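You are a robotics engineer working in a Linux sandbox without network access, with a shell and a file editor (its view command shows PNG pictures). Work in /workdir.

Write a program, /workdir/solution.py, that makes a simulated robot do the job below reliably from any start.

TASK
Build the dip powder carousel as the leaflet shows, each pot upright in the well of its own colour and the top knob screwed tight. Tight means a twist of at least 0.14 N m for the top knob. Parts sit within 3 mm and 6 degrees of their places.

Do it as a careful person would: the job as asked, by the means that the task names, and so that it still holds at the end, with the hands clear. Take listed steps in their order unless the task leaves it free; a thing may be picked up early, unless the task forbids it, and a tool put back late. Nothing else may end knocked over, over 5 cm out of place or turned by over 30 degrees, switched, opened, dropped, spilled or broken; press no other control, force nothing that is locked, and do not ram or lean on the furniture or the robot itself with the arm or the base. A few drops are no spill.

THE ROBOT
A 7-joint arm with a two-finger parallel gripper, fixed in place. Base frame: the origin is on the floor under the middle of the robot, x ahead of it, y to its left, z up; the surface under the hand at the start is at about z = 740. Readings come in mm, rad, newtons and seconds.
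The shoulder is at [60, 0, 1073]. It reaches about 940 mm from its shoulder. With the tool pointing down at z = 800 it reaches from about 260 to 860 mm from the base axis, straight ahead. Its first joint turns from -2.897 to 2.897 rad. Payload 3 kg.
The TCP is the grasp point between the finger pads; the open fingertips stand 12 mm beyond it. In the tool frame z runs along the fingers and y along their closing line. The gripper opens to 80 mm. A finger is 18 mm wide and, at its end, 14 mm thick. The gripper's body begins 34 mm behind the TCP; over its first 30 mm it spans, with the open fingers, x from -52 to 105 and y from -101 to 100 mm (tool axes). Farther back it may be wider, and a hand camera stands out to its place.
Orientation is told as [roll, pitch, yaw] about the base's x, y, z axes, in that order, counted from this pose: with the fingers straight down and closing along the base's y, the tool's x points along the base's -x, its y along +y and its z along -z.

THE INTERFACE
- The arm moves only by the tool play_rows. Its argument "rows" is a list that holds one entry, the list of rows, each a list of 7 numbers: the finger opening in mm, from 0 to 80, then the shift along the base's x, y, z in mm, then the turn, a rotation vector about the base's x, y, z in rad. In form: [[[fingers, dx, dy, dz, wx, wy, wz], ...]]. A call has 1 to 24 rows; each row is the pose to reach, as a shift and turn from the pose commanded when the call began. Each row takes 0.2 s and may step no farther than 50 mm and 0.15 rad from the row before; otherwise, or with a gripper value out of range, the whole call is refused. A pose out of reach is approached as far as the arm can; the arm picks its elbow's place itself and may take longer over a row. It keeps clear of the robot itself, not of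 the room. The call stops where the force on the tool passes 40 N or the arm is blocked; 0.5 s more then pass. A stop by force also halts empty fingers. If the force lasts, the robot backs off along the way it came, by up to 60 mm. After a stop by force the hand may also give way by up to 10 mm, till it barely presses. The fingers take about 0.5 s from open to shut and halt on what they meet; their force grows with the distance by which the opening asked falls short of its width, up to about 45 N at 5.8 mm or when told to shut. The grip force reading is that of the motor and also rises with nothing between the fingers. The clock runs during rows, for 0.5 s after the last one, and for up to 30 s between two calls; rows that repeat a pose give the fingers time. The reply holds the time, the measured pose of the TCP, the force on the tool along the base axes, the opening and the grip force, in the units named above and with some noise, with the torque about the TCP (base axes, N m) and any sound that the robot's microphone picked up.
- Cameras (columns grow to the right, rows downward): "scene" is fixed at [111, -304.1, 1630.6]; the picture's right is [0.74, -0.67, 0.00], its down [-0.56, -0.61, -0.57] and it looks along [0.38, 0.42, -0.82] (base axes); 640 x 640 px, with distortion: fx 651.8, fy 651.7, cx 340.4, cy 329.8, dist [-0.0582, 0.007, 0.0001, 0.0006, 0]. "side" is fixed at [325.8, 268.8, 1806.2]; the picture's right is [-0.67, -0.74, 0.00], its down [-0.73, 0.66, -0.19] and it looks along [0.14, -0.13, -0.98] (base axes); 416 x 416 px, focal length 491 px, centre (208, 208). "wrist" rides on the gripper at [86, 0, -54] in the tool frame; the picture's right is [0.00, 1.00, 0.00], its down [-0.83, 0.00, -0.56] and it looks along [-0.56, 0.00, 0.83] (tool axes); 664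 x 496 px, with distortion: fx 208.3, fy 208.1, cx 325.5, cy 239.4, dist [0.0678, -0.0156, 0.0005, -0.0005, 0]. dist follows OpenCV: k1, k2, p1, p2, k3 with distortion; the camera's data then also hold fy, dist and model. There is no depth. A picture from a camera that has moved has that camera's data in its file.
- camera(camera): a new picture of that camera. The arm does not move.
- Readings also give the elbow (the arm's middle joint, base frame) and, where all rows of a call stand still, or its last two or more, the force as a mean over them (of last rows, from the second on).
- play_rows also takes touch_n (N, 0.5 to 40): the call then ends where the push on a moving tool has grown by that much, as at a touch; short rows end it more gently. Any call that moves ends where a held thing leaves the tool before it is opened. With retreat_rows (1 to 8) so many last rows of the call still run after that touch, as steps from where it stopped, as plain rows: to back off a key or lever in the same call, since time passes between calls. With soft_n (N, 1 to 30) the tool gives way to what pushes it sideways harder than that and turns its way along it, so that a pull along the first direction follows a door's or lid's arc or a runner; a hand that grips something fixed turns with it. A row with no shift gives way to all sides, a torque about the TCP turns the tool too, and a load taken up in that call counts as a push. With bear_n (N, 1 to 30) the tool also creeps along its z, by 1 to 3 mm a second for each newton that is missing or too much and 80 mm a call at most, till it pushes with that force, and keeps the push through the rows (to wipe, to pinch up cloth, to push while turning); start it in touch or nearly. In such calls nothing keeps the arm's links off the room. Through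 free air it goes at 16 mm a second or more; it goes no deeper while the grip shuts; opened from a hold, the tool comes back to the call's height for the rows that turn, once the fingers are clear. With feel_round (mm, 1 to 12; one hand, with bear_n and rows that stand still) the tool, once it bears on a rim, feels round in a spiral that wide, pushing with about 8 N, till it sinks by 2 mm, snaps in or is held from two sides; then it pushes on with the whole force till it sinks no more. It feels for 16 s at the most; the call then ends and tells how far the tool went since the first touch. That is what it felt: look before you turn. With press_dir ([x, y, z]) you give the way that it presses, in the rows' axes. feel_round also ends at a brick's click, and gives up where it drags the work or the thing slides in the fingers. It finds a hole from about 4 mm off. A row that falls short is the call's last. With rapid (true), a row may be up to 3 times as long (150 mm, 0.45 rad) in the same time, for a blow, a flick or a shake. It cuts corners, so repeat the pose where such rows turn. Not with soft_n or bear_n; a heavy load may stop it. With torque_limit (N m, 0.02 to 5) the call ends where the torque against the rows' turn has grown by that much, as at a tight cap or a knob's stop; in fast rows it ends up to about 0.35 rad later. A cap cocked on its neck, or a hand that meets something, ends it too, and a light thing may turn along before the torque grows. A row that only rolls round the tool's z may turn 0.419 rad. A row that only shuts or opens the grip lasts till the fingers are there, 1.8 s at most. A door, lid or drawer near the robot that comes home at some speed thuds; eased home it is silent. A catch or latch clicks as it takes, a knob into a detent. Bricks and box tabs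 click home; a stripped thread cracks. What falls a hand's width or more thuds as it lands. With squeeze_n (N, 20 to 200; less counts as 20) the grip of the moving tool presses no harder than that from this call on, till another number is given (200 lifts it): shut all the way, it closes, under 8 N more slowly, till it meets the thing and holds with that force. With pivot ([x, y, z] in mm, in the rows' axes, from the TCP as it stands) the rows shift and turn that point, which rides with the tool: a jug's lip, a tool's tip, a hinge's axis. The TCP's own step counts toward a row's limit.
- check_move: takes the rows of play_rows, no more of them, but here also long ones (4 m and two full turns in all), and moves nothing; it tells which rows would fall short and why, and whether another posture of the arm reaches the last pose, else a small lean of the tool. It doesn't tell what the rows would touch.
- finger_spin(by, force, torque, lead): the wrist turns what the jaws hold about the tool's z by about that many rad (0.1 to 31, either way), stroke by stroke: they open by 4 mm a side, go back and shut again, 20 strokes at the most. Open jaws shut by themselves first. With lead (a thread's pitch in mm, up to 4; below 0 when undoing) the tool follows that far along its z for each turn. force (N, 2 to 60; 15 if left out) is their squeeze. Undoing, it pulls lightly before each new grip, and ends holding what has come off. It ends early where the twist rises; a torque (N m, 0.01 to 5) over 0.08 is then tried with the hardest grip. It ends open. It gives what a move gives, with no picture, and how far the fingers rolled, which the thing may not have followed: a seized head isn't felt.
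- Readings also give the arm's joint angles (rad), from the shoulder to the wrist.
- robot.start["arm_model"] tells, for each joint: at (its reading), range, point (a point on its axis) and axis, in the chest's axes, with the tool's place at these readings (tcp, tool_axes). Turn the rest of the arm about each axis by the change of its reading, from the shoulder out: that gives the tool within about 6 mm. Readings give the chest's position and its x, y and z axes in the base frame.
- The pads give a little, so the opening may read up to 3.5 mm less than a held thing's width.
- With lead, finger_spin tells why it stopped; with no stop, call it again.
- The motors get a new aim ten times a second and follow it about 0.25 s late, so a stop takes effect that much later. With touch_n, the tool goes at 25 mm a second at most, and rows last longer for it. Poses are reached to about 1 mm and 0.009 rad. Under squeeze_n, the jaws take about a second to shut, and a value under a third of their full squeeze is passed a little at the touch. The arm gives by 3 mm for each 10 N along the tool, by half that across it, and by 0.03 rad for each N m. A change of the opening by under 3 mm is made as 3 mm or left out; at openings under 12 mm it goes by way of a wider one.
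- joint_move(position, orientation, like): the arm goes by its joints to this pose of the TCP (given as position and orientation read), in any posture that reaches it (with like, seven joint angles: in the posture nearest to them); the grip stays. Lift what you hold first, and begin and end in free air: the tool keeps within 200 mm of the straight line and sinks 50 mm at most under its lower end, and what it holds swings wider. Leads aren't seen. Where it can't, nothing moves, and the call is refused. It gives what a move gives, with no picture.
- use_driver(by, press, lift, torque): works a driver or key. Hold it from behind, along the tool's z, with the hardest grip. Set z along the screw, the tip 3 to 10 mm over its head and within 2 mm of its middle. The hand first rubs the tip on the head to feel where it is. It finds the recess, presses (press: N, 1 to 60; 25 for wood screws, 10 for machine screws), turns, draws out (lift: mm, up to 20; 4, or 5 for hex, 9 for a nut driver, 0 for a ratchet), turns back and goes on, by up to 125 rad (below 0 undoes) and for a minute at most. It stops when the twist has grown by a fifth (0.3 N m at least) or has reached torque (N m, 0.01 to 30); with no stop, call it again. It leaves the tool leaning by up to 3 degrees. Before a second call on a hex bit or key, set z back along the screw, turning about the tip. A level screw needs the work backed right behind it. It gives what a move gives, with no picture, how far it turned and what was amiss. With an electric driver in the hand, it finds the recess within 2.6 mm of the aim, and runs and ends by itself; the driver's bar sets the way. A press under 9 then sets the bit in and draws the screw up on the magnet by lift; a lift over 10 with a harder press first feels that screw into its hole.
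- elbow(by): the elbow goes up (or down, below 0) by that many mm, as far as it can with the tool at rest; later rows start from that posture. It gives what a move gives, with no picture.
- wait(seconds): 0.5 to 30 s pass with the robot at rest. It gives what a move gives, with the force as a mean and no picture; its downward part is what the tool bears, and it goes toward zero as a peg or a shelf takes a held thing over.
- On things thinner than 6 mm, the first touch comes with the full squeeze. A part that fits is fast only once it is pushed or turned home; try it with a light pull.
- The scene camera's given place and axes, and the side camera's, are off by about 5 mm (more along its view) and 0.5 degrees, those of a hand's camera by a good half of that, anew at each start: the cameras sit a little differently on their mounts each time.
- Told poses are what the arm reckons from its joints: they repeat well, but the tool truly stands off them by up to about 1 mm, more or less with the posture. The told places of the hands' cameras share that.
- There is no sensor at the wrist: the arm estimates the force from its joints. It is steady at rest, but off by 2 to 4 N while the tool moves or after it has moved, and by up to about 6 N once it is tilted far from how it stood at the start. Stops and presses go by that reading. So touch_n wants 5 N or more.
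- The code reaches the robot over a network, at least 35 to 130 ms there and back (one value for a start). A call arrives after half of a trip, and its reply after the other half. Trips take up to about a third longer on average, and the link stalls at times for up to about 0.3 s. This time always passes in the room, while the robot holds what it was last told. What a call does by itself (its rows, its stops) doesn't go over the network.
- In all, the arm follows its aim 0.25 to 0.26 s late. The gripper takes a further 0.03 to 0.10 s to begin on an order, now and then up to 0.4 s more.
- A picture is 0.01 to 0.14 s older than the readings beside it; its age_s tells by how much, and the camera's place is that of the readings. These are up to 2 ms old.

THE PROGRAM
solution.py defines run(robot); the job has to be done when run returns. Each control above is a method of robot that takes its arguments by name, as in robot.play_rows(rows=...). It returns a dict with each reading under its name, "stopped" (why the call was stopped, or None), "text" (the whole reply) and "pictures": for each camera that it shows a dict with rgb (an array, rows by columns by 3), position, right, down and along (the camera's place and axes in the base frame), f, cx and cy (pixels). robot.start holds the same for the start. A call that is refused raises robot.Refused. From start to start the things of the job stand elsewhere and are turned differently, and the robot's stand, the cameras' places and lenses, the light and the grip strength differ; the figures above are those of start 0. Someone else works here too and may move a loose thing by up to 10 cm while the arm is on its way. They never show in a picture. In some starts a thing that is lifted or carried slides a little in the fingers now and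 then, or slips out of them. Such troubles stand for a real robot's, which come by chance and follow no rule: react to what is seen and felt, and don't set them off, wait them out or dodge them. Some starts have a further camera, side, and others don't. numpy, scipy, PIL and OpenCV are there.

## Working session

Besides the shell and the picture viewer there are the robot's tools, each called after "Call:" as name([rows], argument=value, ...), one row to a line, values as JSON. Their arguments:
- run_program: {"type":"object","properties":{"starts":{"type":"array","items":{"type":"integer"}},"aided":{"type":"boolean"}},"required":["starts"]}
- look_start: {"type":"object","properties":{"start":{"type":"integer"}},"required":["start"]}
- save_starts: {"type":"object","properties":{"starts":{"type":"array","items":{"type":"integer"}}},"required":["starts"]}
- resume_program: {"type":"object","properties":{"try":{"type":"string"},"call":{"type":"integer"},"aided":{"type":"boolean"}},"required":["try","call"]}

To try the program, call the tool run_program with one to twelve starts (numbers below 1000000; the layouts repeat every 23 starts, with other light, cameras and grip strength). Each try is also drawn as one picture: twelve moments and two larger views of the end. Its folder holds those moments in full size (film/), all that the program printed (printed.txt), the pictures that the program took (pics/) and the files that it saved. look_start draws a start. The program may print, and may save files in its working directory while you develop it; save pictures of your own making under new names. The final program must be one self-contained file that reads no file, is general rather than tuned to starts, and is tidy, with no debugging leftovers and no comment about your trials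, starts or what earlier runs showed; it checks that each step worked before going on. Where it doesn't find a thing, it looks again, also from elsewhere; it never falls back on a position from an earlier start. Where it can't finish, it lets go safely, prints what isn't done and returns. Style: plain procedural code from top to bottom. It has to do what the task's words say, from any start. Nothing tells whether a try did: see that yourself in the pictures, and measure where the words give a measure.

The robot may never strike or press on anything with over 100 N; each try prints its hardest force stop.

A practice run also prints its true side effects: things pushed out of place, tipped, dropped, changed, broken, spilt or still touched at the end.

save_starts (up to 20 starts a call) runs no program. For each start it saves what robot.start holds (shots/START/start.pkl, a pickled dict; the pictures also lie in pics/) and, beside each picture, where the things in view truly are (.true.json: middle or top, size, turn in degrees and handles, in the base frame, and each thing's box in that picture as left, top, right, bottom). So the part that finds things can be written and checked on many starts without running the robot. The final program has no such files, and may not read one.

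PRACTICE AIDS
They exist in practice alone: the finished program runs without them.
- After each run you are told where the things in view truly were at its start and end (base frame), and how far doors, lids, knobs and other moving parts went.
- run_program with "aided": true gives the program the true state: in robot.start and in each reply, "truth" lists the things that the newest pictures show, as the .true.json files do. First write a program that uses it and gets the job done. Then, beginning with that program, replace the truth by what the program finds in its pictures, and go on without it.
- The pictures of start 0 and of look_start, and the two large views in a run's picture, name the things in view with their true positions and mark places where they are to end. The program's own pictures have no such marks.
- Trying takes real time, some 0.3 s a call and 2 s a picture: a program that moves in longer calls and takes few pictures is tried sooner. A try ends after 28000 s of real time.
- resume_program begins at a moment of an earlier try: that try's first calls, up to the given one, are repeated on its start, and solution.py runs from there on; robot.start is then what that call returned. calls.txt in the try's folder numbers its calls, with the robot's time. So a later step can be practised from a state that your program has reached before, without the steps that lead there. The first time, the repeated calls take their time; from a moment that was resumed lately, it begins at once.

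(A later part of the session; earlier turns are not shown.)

```bash
cd /workdir && wc -l src/*.py dev.py inj.py && cat src/a_head.py && cat src/d_move.py
```

```text
  137 src/a_head.py
  178 src/b_vision.py
  324 src/c_find.py
  207 src/d_move.py
  523 src/e_job.py
   48 dev.py
   23 inj.py
 1440 total
"""Build the dip powder carousel. Lengths are in mm, angles in rad, forces in N.

A thing's pose is the middle of its top face and its turn. A hand pose is the
place of the TCP and the turn from the pose with the fingers straight down.
"""
from copy import copy
from functools import partial
from types import SimpleNamespace

import cv2
import numpy as np
from scipy.ndimage import gaussian_filter1d, maximum_filter
from scipy.optimize import least_squares, linear_sum_assignment
from scipy.spatial.transform import Rotation

UP = np.array([0.0, 0.0, 1.0])
FLAT = np.array([1.0, 1.0, 0.0])
TOOL_DOWN = np.diag([-1.0, 1.0, -1.0])
SHOULDER = np.array([60.0, 0.0, 1073.0])
TABLE, MAT = 740.0, 746.0

# Radius and height of each kind of part.
SIZE = {"foot": (70, 124), "turntable": (82, 32), "pot": (20, 34), "sleeve": (11, 28), "knob": (15, 23)}
# The copper parts' convex outlines, as radius and height from the middle.
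PROFILE = {"sleeve": [(11, -14), (11, 14)], "knob": [(8.5, -11.5), (15.3, -6.5), (15.3, 6), (9.5, 10), (3, 11.5)]}
# The tilts at which a thing may rest if it is not seen to stand upright.
TILTS = {"pot": (np.pi / 2, np.pi), "sleeve": (np.pi / 2,), "knob": (0, 0.45, np.pi / 2, np.pi)}
# Heights of the parts' tops in the finished carousel.
SEATED = {"foot": 864.0, "white turntable": 792.0, "sleeve": 820.0, "teal turntable": 852.0, "knob": 876.0}
WELL_CIRCLE, WELL_FLOOR, WELL_WALL = 57.0, 27.0, 9.0
THREAD_PITCH, KNOB_TORQUE = 1.25, 0.22
LEAFLET_WIDTH, LEAFLET_SLOPE = 420.0, np.radians(60)

# The leaflet's order, which also runs clockwise round each turntable.
WELLS = {"white turntable": ["purple", "blue", "green", "yellow", "orange", "red"],
         "teal turntable": ["black", "grey", "brown", "beige", "pink", "white"]}
# Colours as fractions of the white of a lid.
WOOD, TEAL = np.array([0.733, 0.614, 0.471]), np.array([0.31, 0.65, 0.63])
COLOURS = {"purple": (0.53, 0.33, 0.72), "blue": (0.26, 0.39, 0.81), "green": (0.29, 0.65, 0.33),
           "yellow": (1.01, 0.87, 0.24), "orange": (1.03, 0.52, 0.24), "red": (0.84, 0.24, 0.27),
           "black": (0.18, 0.18, 0.18), "grey": (0.51, 0.53, 0.55), "brown": (0.40, 0.26, 0.18),
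           "beige": (0.83, 0.67, 0.51), "pink": (0.94, 0.59, 0.72), "white": (1.0, 1.0, 1.0)}

# How each kind is gripped: depth of the TCP under its top, finger opening before and during the grip,
# the width that the fingers then read, and the most force. The pots break in a hard grip.
GRIP = {"turntable": SimpleNamespace(depth=3, open=46, shut=0, width=25.4, force=200),
        "pot": SimpleNamespace(depth=7, open=50, shut=35.5, width=38.0, force=20),
        "sleeve": SimpleNamespace(depth=3, open=44, shut=0, width=21.0, force=200),
        "knob": SimpleNamespace(depth=6, open=50, shut=0, width=28.8, force=200)}
RELEASE_OPENING, FINGERTIP = 45, 12
# Leans of the hand to try for a grip, and the most that it can lean close to the table.
LEANS, LEAN_RANGE = (-0.8, -0.65, -0.5, -0.35, -0.2, 0, 0.16, 0.23, 0.3, 0.4), (-1.05, 0.4)
# Heights of the TCP at which a load passes over the loose parts, and over everything.
LOW_HEIGHT, CLEAR_HEIGHT = 834.0, 915.0
# How far a measurement may take each kind from its known pose: x, y, z and the turns about them.
PLAY = {"foot": (8, 8, 0.3, 0.002, 0.002, 0.001), "turntable": (8, 8, 1, 0.01, 0.01, 0.1),
        "pot": (6, 6, 2, 0.1, 0.1, 0.001), "sleeve": (6, 6, 0.3, 0.01, 0.01, 0.001)}

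arm = SimpleNamespace()
scene = SimpleNamespace()


# ---------------------------------------------------------------- geometry

def unit(angle):
    return np.stack([np.cos(angle), np.sin(angle), np.zeros_like(angle, float)], -1)


def wrap(angle):
    return (angle + np.pi) % (2 * np.pi) - np.pi


def span(vector):
    """Length as seen from above."""
    return np.hypot(vector[..., 0], vector[..., 1])


def bearing(point, origin=SHOULDER):
    return np.arctan2(point[1] - origin[1], point[0] - origin[0])


def at_height(place, height):
    return place * FLAT + height * UP


def circle(count):
    return unit(np.arange(count) * 2 * np.pi / count)


def turned(heading, lean=0.0):
    """A turn about the vertical; with a lean, the hand's camera side goes down."""
    return Rotation.from_euler("xyz", [0, -lean, heading])


def heading_of(turn):
    _, _, z, w = turn.as_quat()
    return wrap(2 * np.arctan2(z, w))


def tilt_of(turn):
    return np.arccos(np.clip(turn.apply(UP)[2], -1, 1))


def new_thing(name, top, yaw=0.0):
    return SimpleNamespace(name=name, kind=name.split()[-1], top=np.array(top, float), turn=turned(yaw), filled=[])


def fallen(thing):
    return tilt_of(thing.turn) > 1


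def middle_of(thing):
    return thing.top - thing.turn.apply(SIZE[thing.kind][1] / 2 * UP)


def well(turntable, colour):
    """The middle of a well's floor."""
    angle = -WELLS[turntable.name].index(colour) * np.pi / 3
    return turntable.top + turntable.turn.apply(WELL_CIRCLE * unit(angle) - WELL_FLOOR * UP)


def solids(things):
    """Upright cylinders round these things, as rows of x, y, top, radius, height."""
    rows = []
    for thing in things:
        radius, height = SIZE[thing.kind]
        if thing.kind == "foot":
            rows += [[*thing.top, 4.5, height], [*thing.top - 104 * UP, 20, 20], [*thing.top - 110 * UP, radius, 14]]
        elif thing.kind == "turntable":
            rows += [[*thing.top, 13, height], [*thing.top - 18 * UP, radius, 14]]
            rows += [[*well(thing, colour) + 34 * UP, *SIZE["pot"]] for colour in thing.filled]
        else:
            tilt = tilt_of(thing.turn)
            rise = radius * np.sin(tilt) + height / 2 * abs(np.cos(tilt))
            spread = min(radius + height / 2 * np.sin(tilt), np.hypot(radius, height / 2))
            rows.append([*middle_of(thing) + rise * UP, spread, 2 * rise])
    return np.array(rows).reshape(-1, 5)


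# ---------------------------------------------------------------- moving

def require(condition, trouble):
    if not condition:
        raise RuntimeError(trouble)


def read(reply):
    """Take in the readings of a call; notice if a held thing is gone."""
    arm.reading, arm.place = reply, np.array(reply["position"], float)
    arm.turn = Rotation.from_euler("xyz", reply["orientation"])
    if arm.held and not grips(arm.held.kind):
        arm.held = None
        raise RuntimeError("it slipped out of the fingers")


def grips(kind):
    return abs(arm.reading["gripper_width"] - GRIP[kind].width) < 2.2 and arm.reading["grip_force"] > 4


def in_hand(load, place, turn):
    """Where a load, given in the frame of the hand's pose, is with the hand in this pose."""
    thing = copy(load)
    thing.top, thing.turn = place + turn.apply(load.top), turn * load.turn
    return thing


def held_thing():
    return in_hand(arm.held, arm.place, arm.turn)


def hold(thing):
    """Note how a thing sits in the fingers, which centre it between them."""
    arm.held = copy(thing)
    arm.held.top, arm.held.turn = arm.turn.inv().apply(thing.top - arm.place) * [1, 0, 1], arm.turn.inv() * thing.turn


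def look():
    return make_view(arm.robot.camera(camera="wrist")["pictures"]["wrist"])


def play(poses, **options):
    """Run through hand poses; False if something stopped the hand."""
    for first in range(0, len(poses), 24):
        rows = [[arm.opening, *(place - arm.place), *(turn * arm.turn.inv()).as_rotvec()] for place, turn in poses[first:first + 24]]
        read(arm.robot.play_rows(rows=[np.array(rows).tolist()], **options))
        require("out of reach" not in arm.reading["text"], "the arm fell short")
        if arm.reading["stopped"]:
            return False
    return True


def polar(place, turn, usual_twist):
    """A hand pose as bearing, distance, height, the wrist's twist and two tilts."""
    twist = wrap(heading_of(turn) - bearing(place) - usual_twist) + usual_twist
    tilts = (turned(-heading_of(turn)) * turn).as_rotvec()[:2]
    return np.r_[bearing(place), span(place - SHOULDER), place[2], twist, tilts]


def from_polar(angle, distance, height, twist, *tilts):
    return at_height(SHOULDER + distance * unit(angle), height), turned(angle + twist) * Rotation.from_rotvec([*tilts, 0])


def polar_ends(place, turn):
    """The hand's pose now and at a goal, with the twist counted so that the wrist stays within its range."""
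    return polar(arm.place, arm.turn, -arm.reading["joint angles"][6]), polar(place, turn, 0.8)


def glide(place, turn, step=42, **options):
    """Move to a pose along an arc round the shoulder, by about `step` a row."""
    start, end = polar_ends(place, turn)
    way = end - start
    length = np.linalg.norm([way[0] * max(start[1], end[1]), way[1], way[2]])
    count = int(max(length / step, (abs(way[0] + way[3]) + np.linalg.norm(way[4:])) / 0.12)) + 1
    return play([from_polar(*start + share * way) for share in np.minimum(np.arange(1, count + 3) / count, 1)], **options)


def settle(place, turn):
    for _ in range(2):
        if np.linalg.norm(place - arm.place) > 0.4 or (turn * arm.turn.inv()).magnitude() > 0.006:
            require(glide(place, turn, 3), "the hand is blocked")


def creep(place, turn, step=5):
    """Move slowly; False if the hand or its load touches something."""
    return glide(place, turn, step, touch_n=7)


def approach(place, turn):
    require(creep(place, turn), "something is in the way")
    settle(place, turn)


def rise():
    if arm.place[2] < CLEAR_HEIGHT - 5:
        require(glide(at_height(arm.place, CLEAR_HEIGHT), arm.turn, 20), "the hand is caught")


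def travel(place, turn):
    """Go to a pose above everything, swinging round at the smaller distance to keep off the leaflet."""
    rise()
    distances = span(arm.place - SHOULDER), span(place - SHOULDER)
    if max(distances) > 700 and abs(bearing(place) - bearing(arm.place)) > 0.2:
        inward = distances[0] > distances[1]
        corner = at_height(SHOULDER + min(*distances, 700) * unit(bearing(arm.place if inward else place)), max(arm.place[2], place[2]))
        require(glide(corner, arm.turn if inward else turn), "the way is blocked")
    require(glide(place, turn), "the way is blocked")
    if abs((arm.reading["elbow"] - SHOULDER) @ unit(bearing(place) + np.pi / 2)) > 70:
        read(arm.robot.elbow(by=100))


def set_fingers(opening, **options):
    arm.opening = opening
    play([(arm.place, arm.turn)] * 3, **options)


# ---------------------------------------------------------------- room for the hand

def reachable(place, turn):
    fingers = turn.apply(-UP)
    wrist = place - 210 * fingers - SHOULDER
    outward = wrist - (wrist @ fingers) * fingers
    in_range = -1.8 < polar(place, turn, 0.8)[3] < 3.35
    return in_range and span(place - SHOULDER) > 240 and np.linalg.norm(wrist - 88 * outward / np.linalg.norm(outward)) < 710


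def hand_points(opening):
    """Points on the hand's hull in the frame of its pose: fingers, body, the box on its back and the camera."""
    half = opening / 2
    boxes = [(-25, 25, 0, 102, 34, 100), (25, 56, 0, 35, 46, 240), (-105, -25, 0, 26, 37, 90), (-118, -105, 0, 26, 60, 90),
             (-9, 9, half, half + 14, -12, 7), (-10, 10, half + 3, half + 20, 12, 18), (-11, 11, half + 6, half + 26, 22, 34)]
    points = []
    for x0, x1, y0, y1, z0, z1 in boxes:
        xs, ys = (np.linspace(low, high, int((high - low) / 7) + 2) for low, high in ((x0, x1), (y0, y1)))
        points += [(x, side * y, z) for x in xs for y in ys for side in (-1, 1)
                   for z in (np.linspace(z0, z1, 4) if x in (x0, x1) or y == y1 else [z0])]
    return np.array(points)


def clearance(points, name):
    """The least distance of points from all things but the named one, the leaflet and the table."""
    blocks = solids(thing for thing in scene.things.values() if thing.name != name)
    beside = span(points[:, None] - blocks[:, :3]) - blocks[:, 3]
    gap = np.maximum(beside, points[:, None, 2] - blocks[:, 2]).min(initial=99)
    return min(gap, off_leaflet(points).min() - 10, 4 * (points[:, 2].min() - TABLE))


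def roomiest(poses, opening, name, least=1):
    """The reachable pose with the most room for the hand at the least cost, or None."""
    hull = hand_points(opening)
    best, best_worth = None, -np.inf
    for pose in sorted(poses, key=lambda pose: pose.cost):
        if 10 - pose.cost > best_worth and all(reachable(at_height(pose.place, z), pose.turn) for z in (pose.place[2], CLEAR_HEIGHT)):
            room = clearance(pose.place + pose.turn.apply(hull), name)
            if room > least and min(room, 10) - pose.cost > best_worth:
                best, best_worth = pose, min(room, 10) - pose.cost
    return best


def clear_route(start, end, radius):
    """A way over the table on which a load of this radius passes over few other things."""
    grid = ground((start + end) / 2, span(end - start) / 2 + 150, 8, CLEAR_HEIGHT + 30)
    distance, farthest = span(grid - SHOULDER), max(span(start - SHOULDER), span(end - SHOULDER), 720)
    barred = (grid @ scene.leaflet.away < scene.front) | (off_leaflet(grid) < 135) | (distance < 300) | (distance > farthest)
    cost = 1 + np.clip(radius + 15 - free_radius(grid), 0, 25) / 3 + 12 * barred
    cost[[0, -1]] = cost[:, [0, -1]] = np.inf
    cell, last = (np.unravel_index(span(grid - place).argmin(), cost.shape) for place in (start, end))
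    moves = [(i, j) for i in (-1, 0, 1) for j in (-1, 0, 1) if i or j]
    total = np.full(cost.shape, np.inf)
    total[last] = 0
    for _ in range(2 * len(grid)):
        total = np.min([total] + [np.roll(total, move, (0, 1)) + cost * np.hypot(*move) for move in moves], 0)
    route = [start]
    while cell != last:
        cell = min(((cell[0] + i, cell[1] + j) for i, j in moves), key=total.__getitem__)
        route.append(grid[cell])
    route = np.array(route + [end]) * FLAT
    route[1:-1] = gaussian_filter1d(route, 1.2, axis=0, mode="nearest")[1:-1]
    return route


def carry(place, turn):
    """Bring the load to a pose, keeping it low and over free ground as far as that can be done."""
    radius, height = SIZE[arm.held.kind]
    disc = ground(0 * UP, 80, 16, 0)
    disc = np.r_[disc[span(disc) < radius], radius * circle(24)]
    hull = np.r_[hand_points(GRIP[arm.held.kind].width), arm.held.top + arm.held.turn.apply(np.r_[disc, disc - height * UP])]
    route = clear_route(arm.place, place, radius)
    along = np.r_[0, np.cumsum(span(np.diff(route, axis=0)) + 1e-6)]
    start, end = polar_ends(place, turn)
    shares = np.linspace(0, 1, int(along[-1] / 28 + abs(end - start)[3:].sum() / 0.12) + 2)
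    poses, needs = [], []
    for share in shares:
        point = np.array([np.interp(share * along[-1], along, column) for column in route.T])
        poses.append(from_polar(bearing(point), span(point - SHOULDER), 0, *(start + share * (end - start))[3:]))
        points = point + poses[-1][1].apply(hull)
        levels = np.arange(LOW_HEIGHT, CLEAR_HEIGHT, 10)
        needs.append(next((z for z in levels if clearance(points + z * UP, None) > 14), CLEAR_HEIGHT))
    needs[0], needs[-1] = max(needs[0], arm.place[2]), max(needs[-1], place[2])
    rows_apart = abs(np.subtract.outer(*[np.arange(len(shares))] * 2))
    heights = (needs - 20 * (rows_apart - 1).clip(0)).max(1)
    require(glide(at_height(arm.place, heights[0]), arm.turn, 20), "it does not come free")
    poses = [(point + z * UP, turn) for (point, turn), z in zip(poses, heights)]
    require(play(poses[1:] + poses[-1:] * 2), "the way is blocked")
    approach(place, turn)
```

```bash
cd /workdir && cat src/e_job.py
```

```text
# ---------------------------------------------------------------- keeping track of the things

def top_part():
    """The part by which the carousel is seen from above."""
    return scene.things[next(name for name in ("teal turntable", "white turntable", "foot") if name in scene.done)]


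def post_at(height):
    return at_height(scene.things["foot"].top, height)


def move_carousel(part):
    """Take over the place and the spin measured for the carousel's top part."""
    require(part, "the carousel is not to be seen")
    scene.things[part.name].turn = turned(heading_of(part.turn))
    for name in scene.done & set(SEATED):
        scene.things[name].top = at_height(part.top, SEATED[name])


def find_carousel(view):
    part = top_part()
    move_carousel(measure(part, [view]) or find_turntable(part, [view], part.top, 150))


def look_around():
    """Pictures of the whole work area, from somewhat different places each time."""
    change = (0, 1, -1)[scene.surveys % 3]
    scene.surveys += 1
    inner, outer = max(scene.distance - 50 + 40 * change, 400), min(scene.distance + 160 + 40 * change, 730)
    stops = [(angle, inner, -0.2) for angle in (-0.65, -0.22, 0.22, 0.65)]
    stops += [(angle, outer, -0.05) for angle in (0.7, 0.42, 0.14, -0.14, -0.45)]
    views = []
    rise()
    arm.opening = 80
    for angle, distance, lean in stops:
        angle += scene.middle + 0.15 * change
        travel(at_height(SHOULDER + distance * unit(angle), 1020), turned(angle, lean))
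        views.append(look())
    return views


def look_from_above(place):
    """A picture from above a place, unless the hand is there already from another side after each survey."""
    rise()
    if span(place - arm.place) > 10:
        travel(at_height(place, CLEAR_HEIGHT), turned(bearing(place) + 0.6 * (scene.surveys % 3 - 1)))
    return look()


def note(things):
    scene.things.update({thing.name: thing for thing in things if thing and thing.name not in scene.done})


def take_stock(views):
    """Find the carousel, the leaflet and every loose part in pictures of the whole area."""
    area = views, SHOULDER + 550 * unit(scene.middle), 600
    scene.things = {name: thing for name, thing in scene.things.items() if name in scene.done}
    part = top_part()
    move_carousel(find_foot(*area) if part.kind == "foot" else find_turntable(part, *area))
    note([find_turntable(new_thing(name, (TABLE + 33) * UP), *area) for name in WELLS if name not in scene.done])
    loose = [f"{colour} pot" for colour in COLOURS if f"{colour} pot" not in scene.done]
    note(find_pots(views, loose))
    scene.leaflet = find_leaflet(views) or scene.leaflet
    require(scene.leaflet, "the leaflet is not to be seen")
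    for name in loose:
        if name not in scene.things:
            due = name.split()[0] in WELLS.get(part.name, [])
            note([due and find_at_well(name, part, views) or find_fallen(name, *area)])
    note(find_copper(views, [name for name in PROFILE if name not in scene.done], copper_places(*area)))


def calibrate():
    """Look at a loose turntable from several sides to learn how the camera sits on the hand."""
    turntable = scene.things.get("white turntable")
    require(turntable, "the white turntable is not to be seen")
    turntable = new_thing(turntable.name, at_height(turntable.top, TABLE + 32), heading_of(turntable.turn))
    matches = []
    for twist, height in ((-1.3, 960), (-0.4, 850), (0.5, CLEAR_HEIGHT), (1.4, 850), (2.3, 960)):
        place, turn = at_height(turntable.top, height), turned(bearing(turntable.top) + twist)
        if reachable(place, turn) and clearance(place + turn.apply(hand_points(80)), None) > 15:
            travel(at_height(place, max(height, CLEAR_HEIGHT)), turn)
            approach(place, turn)
            found = best_fit([turntable], [look()], [10, 10, 3, 0.01, 0.01, 0.1])
            require(found, "the white turntable is not where it was")
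            matches += found.matches
    require(len(matches) > 2, "there is no room to look at the white turntable")
    mount, error = solve_mount(turntable, matches)
    require(error < 0.3, "the pictures of the white turntable do not agree")
    scene.mount = mount


def survey():
    """Find everything anew; the first time also calibrate, and note where there is table to put things on."""
    views = look_around()
    if scene.spots:
        take_stock(views)
        return
    balance(views)
    take_stock(views)
    calibrate()
    take_stock(views)
    scene.spots = [thing.top for thing in scene.things.values() if thing.kind == "turntable"]
    scene.front = min(thing.top @ scene.leaflet.away for thing in scene.things.values())


# ---------------------------------------------------------------- taking and putting down

def levelled(thing):
    """The thing stood quite upright, unless it is tilted about as much as the mat's edge would tilt it."""
    if tilt_of(thing.turn) < 0.4 * (MAT - TABLE) / SIZE[thing.kind][0]:
        thing.turn = turned(heading_of(thing.turn))
    return thing


def upright_lean(turn):
    """The lean of the hand that stands a load upright which has this turn in it."""
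    x, _, z = turn.apply(UP)
    return wrap(np.arctan2(x, z) + 0.3) - 0.3


def grip_pose(thing, heading, lean, cost=0.0):
    """The hand pose for a grip, tilted along with a thing that stands aslant, and the way to back off from it."""
    axis = thing.turn.apply(UP)
    if fallen(thing):
        place = middle_of(thing) + 4 * axis * FLAT + (3 - 7 * axis[2] + 3 * (thing.kind == "sleeve")) * UP
        turn, axis = turned(heading, lean), UP
    else:
        place = thing.top - GRIP[thing.kind].depth * axis
        turn = thing.turn * turned(heading - heading_of(thing.turn), lean)
    return SimpleNamespace(place=place, turn=turn, back=axis, heading=heading, lean=lean, cost=cost)


def choose_grip(name, fits, present=None):
    """The best grip, or None. `fits(heading, lean)` tells whether a grip will do for setting the thing in."""
    thing = scene.things[name]
    axis, outward = thing.turn.apply(UP), bearing(thing.top)
    headings = outward + np.radians(np.arange(-100, 191, 10))
    if abs(axis[2]) < 0.5:
        headings = np.arctan2(axis[1], axis[0]) + np.array([0, np.pi])
    poses = []
    for heading in headings:
        for lean in LEANS:
            cost = abs(wrap(heading - outward))
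            if fallen(thing):
                wanted = upright_lean(turned(heading, lean).inv() * thing.turn)
                cost += 20 * abs(wanted - np.clip(wanted, *LEAN_RANGE))
            else:
                cost += 8 * abs(lean) + 30 * (not fits(heading, lean))
            if present:
                cost += 5 * (abs(wrap(heading - present.heading)) + abs(lean - present.lean))
            poses.append(grip_pose(thing, heading, lean, cost))
    return roomiest(poses, GRIP[thing.kind].open + 4 * fallen(thing), name)


def close_on(name, pose):
    """Go down to a grip, shut the fingers and lift the thing off."""
    thing = scene.things[name]
    grip = GRIP[thing.kind]
    approach(pose.place, pose.turn)
    set_fingers(grip.shut, squeeze_n=grip.force)
    if not grips(thing.kind):
        set_fingers(grip.shut)
    require(grips(thing.kind), "the fingers did not get hold of it")
    hold(scene.things.pop(name))
    arm.origin = middle_of(thing)
    require(glide(arm.place + 12 * pose.back, arm.turn, 4), "it does not come off")


def take(name, fits):
    """Measure a loose thing from above and from close by, and pick it up. Tells whether the grip fits."""
    pose, views = None, []
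    for stage in range(3):
        thing = levelled(scene.things[name])
        pose = choose_grip(name, fits, pose)
        require(pose, "there is no room to grip it")
        if stage == 0 or (pose.turn * arm.turn.inv()).magnitude() > 0.4:
            rise()
            arm.opening = GRIP[thing.kind].open + 4 * fallen(thing)
            travel(at_height(pose.place, CLEAR_HEIGHT), pose.turn)
        if stage > 0:
            approach(pose.place + 30 * pose.back, pose.turn)
        if stage < 2:
            views.append(look())
            found = measure(thing, views[-1:]) and measure(thing, views)
            require(found, "it is not where it was")
            scene.things[name] = found
    close_on(name, pose)
    return not fallen(thing) and fits(pose.heading, pose.lean)


def any_grip(heading, lean):
    return True


def fetch(name, fits=any_grip):
    """Take a part in a grip that fits. What is in the way, fallen or gripped otherwise is to be set aside first."""
    require(name in scene.things, "it is not to be seen")
    if choose_grip(name, fits) is None:
        others = [other for other in scene.things.values() if other.name not in {name, *scene.done, *WELLS}]
        for other in sorted(others, key=lambda other: span(other.top - scene.things[name].top))[:3]:
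            if span(other.top - scene.things[name].top) < 130 and choose_grip(other.name, any_grip):
                take(other.name, any_grip)
                raise RuntimeError(f"the {other.name} has to make room")
    require(take(name, fits), "it has to be stood up and gripped anew")


def put_pose(top, heading, load, cost=0.0):
    """The hand pose that holds the load upright with its top at a place."""
    turn = turned(heading, upright_lean(load.turn))
    return SimpleNamespace(place=top - turn.apply(load.top), turn=turn, cost=cost)


def nominal_load(kind, lean):
    turn = turned(0, lean).inv()
    return SimpleNamespace(top=turn.apply(GRIP[kind].depth * UP), turn=turn)


def release(opening=None):
    thing, arm.held = held_thing(), None
    scene.things[thing.name] = thing
    set_fingers(opening or GRIP[thing.kind].open)
    return thing


def set_aside():
    """Put the load down, as upright as the hand can turn it, where a turntable lay at first or where it came from."""
    load = arm.held
    radius = SIZE[load.kind][0]
    wanted = upright_lean(load.turn)
    spots = [(spot + offset, 0) for spot in scene.spots for offset in [0 * UP, *(45 * circle(8) if radius < 40 else [])]]
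    poses = []
    for spot, cost in spots + [(arm.origin, 15)]:
        room = free_radius(spot) - radius
        cost += span(spot - SHOULDER) / 100 - min(room, 80) / 10
        for lean in {np.clip(wanted, *np.multiply(LEAN_RANGE, share)) for share in (1, 0.92, 0.85, 0.78)} if room > 0 else []:
            for twist in np.arange(-1.5, 3.2, 0.4):
                turn = turned(bearing(spot) + twist, lean)
                x, y, top, _, height = solids([in_hand(load, 0 * UP, turn)])[0]
                place = at_height(spot, TABLE) - [x, y, top - height]
                poses.append(SimpleNamespace(place=place, turn=turn, cost=cost + abs(twist + 0.3) + 20 * abs(lean - wanted)))
    pose = roomiest(poses, GRIP[load.kind].open, None)
    require(pose, "there is no room to put it down")
    carry(pose.place + 25 * UP, pose.turn)
    require(not creep(pose.place - 9 * UP, pose.turn, 2), "the table is not to be felt")
    require(arm.place[2] < pose.place[2] + 18, "the spot to put it down is taken")
    release(GRIP[load.kind].open + 6)


def free_hand():
    """Put down what the hand holds and get it clear of everything."""
    if arm.held:
        set_aside()
    if arm.opening < arm.reading["gripper_width"] - 1:
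        set_fingers(min(arm.reading["gripper_width"] + 8, 80))
    rise()


def hover(goal, gap):
    """Bring the load `gap` above the pose that `goal()` gives, once the carousel has been seen to be there."""
    for _ in range(4):
        pose = goal()
        require(pose, "there is no room to set it in")
        carry(pose.place + gap * UP, pose.turn)
        find_carousel(look())
        pose = goal()
        if pose and span(pose.place - arm.place) < 5:
            approach(pose.place + gap * UP, pose.turn)
            return pose
    raise RuntimeError("the carousel does not stay put")


def feel_for_hole(reach):
    play([(arm.place, arm.turn)] * 2, bear_n=6, feel_round=reach, press_dir=[0, 0, -1])


# ---------------------------------------------------------------- the steps of the leaflet

def gap_over_post(name):
    """How far above its seat a part has to be to clear the post's tip."""
    return SEATED["foot"] + 15 + SIZE[name.split()[-1]][1] - SEATED[name]


def slide_onto_post(pose):
    """Lower a turntable or the sleeve over the post till it is seated or the palm meets the post's tip."""
    stop = max(pose.place[2], SEATED["foot"] - 34)
    for attempt in range(6):
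        if attempt % 3 == 2:
            feel_for_hole(5)
        elif creep(at_height(arm.place, stop + 8), pose.turn, 3):
            require(not creep(at_height(arm.place, stop - 6), pose.turn, 1.5), "the post is not to be felt")
        if arm.place[2] < stop + 10:
            return
    raise RuntimeError("it does not go over the post")


def add_to_carousel(name, yaw=0.0):
    scene.things[name] = new_thing(name, post_at(SEATED[name]), yaw)
    scene.done.add(name)


def loading_yaw(index):
    """The turntable's yaw that brings the well with this index to the front, on the side of the pots."""
    return bearing(scene.things["foot"].top) + np.radians(150 + 60 * index)


def measure_load():
    """See how the held turntable sits in the fingers, in which it may have slid."""
    load = held_thing()
    guesses = [shifted(load, np.r_[-drop * UP, yaw * UP]) for drop in (0, 7) for yaw in (0, -0.1, 0.1)]
    found = best_fit(guesses, [look()], [4, 4, 6, 0.1, 0.1, 0.08])
    require(found, "it has shifted in the fingers")
    if np.linalg.norm(found.top - load.top) > 2.5 or (found.turn * load.turn.inv()).magnitude() > 0.04:
        hold(found)


def fit_turntable(name):
    def goal(load):
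        heading = loading_yaw(0) - heading_of(turned(0, upright_lean(load.turn)) * load.turn)
        return put_pose(post_at(SEATED[name]), heading, load)

    def fits(heading, lean):
        heading += loading_yaw(0) - heading_of(scene.things[name].turn if name in scene.things else held_thing().turn)
        pose = put_pose(post_at(SEATED[name]), heading, nominal_load("turntable", lean))
        return reachable(at_height(pose.place, 830), pose.turn) and abs(wrap(heading - bearing(pose.place) - 0.6)) < 2.2

    fetch(name, fits)
    pose = goal(arm.held)
    carry(pose.place + gap_over_post(name) * UP, pose.turn)
    measure_load()
    pose = goal(arm.held)
    approach(pose.place + gap_over_post(name) * UP, pose.turn)
    slide_onto_post(pose)
    measure_load()
    require(tilt_of(held_thing().turn) < 0.1, "it hangs askew")
    release()


def check_turntable(name):
    view = look_from_above(post_at(0))
    found = find_turntable(new_thing(name, post_at(SEATED[name])), [view], post_at(0), 150)
    require(found and abs(found.top[2] - SEATED[name]) < 3 and tilt_of(found.turn) < 0.07, "it is not on its seat")
    add_to_carousel(name)
    move_carousel(found)


def spin_turntable(turntable, angle):
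    """Turn the turntable by the pot that is still held in its well, and end with that pot in the well's middle."""
    slack = np.sign(angle) * 2.2 / WELL_CIRCLE
    eased = (1 - np.cos(np.linspace(0, np.pi, int(16 * abs(angle)) + 4))) / 2
    axis, place, turn = turntable.top * FLAT, arm.place + UP, arm.turn
    angles = np.r_[eased * (angle + slack), angle + slack, angle, angle]
    poses = [(axis + turned(part).apply(place - axis), turned(part) * turn) for part in angles]
    turntable.turn = turned(angle) * turntable.turn
    require(play(poses, touch_n=12), "the turntable does not turn")


def fit_pot(name):
    """Set a pot in its well, and by it turn the next well to the front."""
    colour, turntable = name.split()[0], top_part()

    def goal(load, least):
        top = lid_in_well(name, turntable)
        poses = [put_pose(top, bearing(turntable.top, top) + aside, load, 10 * abs(aside)) for aside in (0, -0.15, 0.15)]
        return roomiest(poses, RELEASE_OPENING, name, least)

    usable = [lean for lean in LEANS if abs(lean) < 0.38 and goal(nominal_load("pot", lean), 1)]
    require(usable, "its well cannot be reached")
    fetch(name, lambda heading, lean: lean in usable)
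    pose = hover(lambda: goal(arm.held, -1), 42)
    approach(pose.place + 20 * UP, pose.turn)
    require(not creep(pose.place - 11 * UP, pose.turn, 2), "the well's floor is not to be felt")
    if arm.place[2] > pose.place[2] + 4:
        feel_for_hole(4)
    require(arm.place[2] < pose.place[2] + 4, "it does not go down into its well")
    angle = wrap(loading_yaw(min(WELLS[turntable.name].index(colour) + 1, 5)) - heading_of(turntable.turn))
    if abs(angle) > 0.025:
        spin_turntable(turntable, angle)
    release(RELEASE_OPENING)
    require(glide(arm.place + 30 * UP, arm.turn, 10), "the hand is caught")


def check_pot(name):
    colour, turntable = name.split()[0], top_part()
    view = look_from_above(well(turntable, colour))
    find_carousel(view)
    require(sits_in_well(name, turntable, [view]), "it does not sit in its well")
    scene.things.pop(name, None)
    turntable.filled = turntable.filled + [colour]
    scene.done.add(name)


def fit_sleeve(name):
    fetch(name, lambda heading, lean: abs(lean) < 0.38)
    slide_onto_post(hover(lambda: put_pose(post_at(SEATED[name]), bearing(post_at(0)), arm.held), gap_over_post(name)))
    release()


def check_sleeve(name):
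    view = look_from_above(post_at(0))
    find_carousel(view)
    rim = post_at(SEATED[name]) + 8.3 * circle(24)
    rim = rim[in_sight(view, rim, solids([scene.things["foot"]]))]
    require(len(rim) and is_copper(*hues_at(view, rim)).mean() > 0.4, "it is not on the post")
    add_to_carousel(name)


def set_knob_on_post(name):
    """The knob may lean on the mat's edge, so it is stood on the bare table and centred by a second grip across the first."""
    fetch(name)
    set_aside()
    knob = scene.things[name] = new_thing(name, at_height(scene.things[name].top, TABLE + SIZE["knob"][1]))
    across = [grip_pose(knob, heading_of(arm.turn) + side * np.pi / 2, 0) for side in (1, -1)]
    pose = roomiest(across, arm.opening, name)
    require(pose, "there is no room to grip it")
    approach(arm.place + 35 * UP, arm.turn)
    require(glide(pose.place + 35 * UP, pose.turn), "something is in the way")
    settle(pose.place + 35 * UP, pose.turn)
    found = measure(knob, [look()])
    require(found, "it is not where it was")
    if fallen(found):
        scene.things[name] = found
        fetch(name)
    else:
        close_on(name, pose)
    pose = hover(lambda: put_pose(post_at(SEATED["foot"] + SIZE["knob"][1]), bearing(post_at(0)), arm.held), 15)
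    require(not creep(pose.place - 9 * UP, pose.turn, 1.2), "the post is not to be felt")
    if arm.place[2] > pose.place[2] - 1.5:
        feel_for_hole(4)
    require(arm.place[2] < pose.place[2] - 1, "it does not go onto the thread")
    arm.held = None


def fit_knob(name):
    """Screw the knob down till it is tight; one that went tight too high up is first undone."""
    if scene.post_top < SEATED["foot"] + 6:
        set_knob_on_post(name)
    else:
        find_carousel(look_from_above(post_at(0)))
        arm.opening = GRIP["knob"].open
        approach(post_at(max(scene.post_top - 6, SEATED[name])), arm.turn)
    if scene.tight:
        scene.tight = False
        read(arm.robot.finger_spin(by=-12.6, force=30, lead=-THREAD_PITCH))
    turn = turned(bearing(post_at(0)))
    arm.opening = 44
    for _ in range(8):
        read(arm.robot.finger_spin(by=12.6, force=15, torque=KNOB_TORQUE, lead=THREAD_PITCH))
        scene.tight = "torque" in (arm.reading["stopped"] or "")
        if scene.tight:
            return
        require(glide(at_height(arm.place, SEATED[name] - 1), turn), "the hand is caught")
    raise RuntimeError("it does not get tight")


def check_knob(name):
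    """Feel with the shut fingers how high the knob stands."""
    find_carousel(look_from_above(post_at(0)))
    set_fingers(0)
    approach(post_at(SEATED[name] + 16 + FINGERTIP), arm.turn)
    touched = not creep(post_at(SEATED["foot"] - 4 + FINGERTIP), arm.turn, 1.5)
    scene.post_top = arm.place[2] - FINGERTIP
    rise()
    require(touched and scene.tight and abs(scene.post_top - SEATED[name]) < 3, "it is not tight on its seat")
    add_to_carousel(name)


def steps():
    """The leaflet's steps, each as the part's name, the way to fit it and the way to check it."""
    order = []
    for turntable, closing in zip(WELLS, (("sleeve", fit_sleeve, check_sleeve), ("knob", fit_knob, check_knob))):
        order.append((turntable, fit_turntable, check_turntable))
        order += [(f"{colour} pot", fit_pot, check_pot) for colour in WELLS[turntable]]
        order.append(closing)
    return order


def works(name, action):
    """Whether an action goes through; if not, the trouble is printed."""
    try:
        action()
        return True
    except (RuntimeError, arm.robot.Refused) as trouble:
        print(f"{name}: {trouble}")
        return False


def begin(robot):
    arm.robot, arm.held, arm.opening = robot, None, 80
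    read(robot.start)
    camera = robot.start["pictures"]["scene"]
    aim = camera["position"] + np.array(camera["along"]) * (TABLE - camera["position"][2]) / camera["along"][2]
    scene.middle, scene.distance = bearing(aim), span(aim - SHOULDER)
    scene.white, scene.mount = np.ones(3, np.float32), np.zeros(6)
    scene.things, scene.done = {"foot": new_thing("foot", SEATED["foot"] * UP)}, {"foot"}
    scene.leaflet, scene.spots, scene.surveys = None, [], 0
    scene.post_top, scene.tight = SEATED["foot"], False


def let_go():
    """Open the fingers at the first touch straight below, when no proper place can be had."""
    if arm.held:
        creep(at_height(arm.place, TABLE + 15), arm.turn, 3)
        release()
    rise()


def run(robot):
    begin(robot)
    known = False
    for name, fit_part, check_part in steps():
        for _ in range(10):
            known = (known or works(name, survey)) and works(name, partial(fit_part, name))
            if not any(works(name, action) for action in (free_hand, free_hand, free_hand, let_go)):
                break
            if scene.spots and works(name, partial(check_part, name)):
                break
            known = False
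        if name not in scene.done:
            print("Not done:", ", ".join(name for name, *_ in steps() if name not in scene.done))
            return
    print("The carousel is built.")
```

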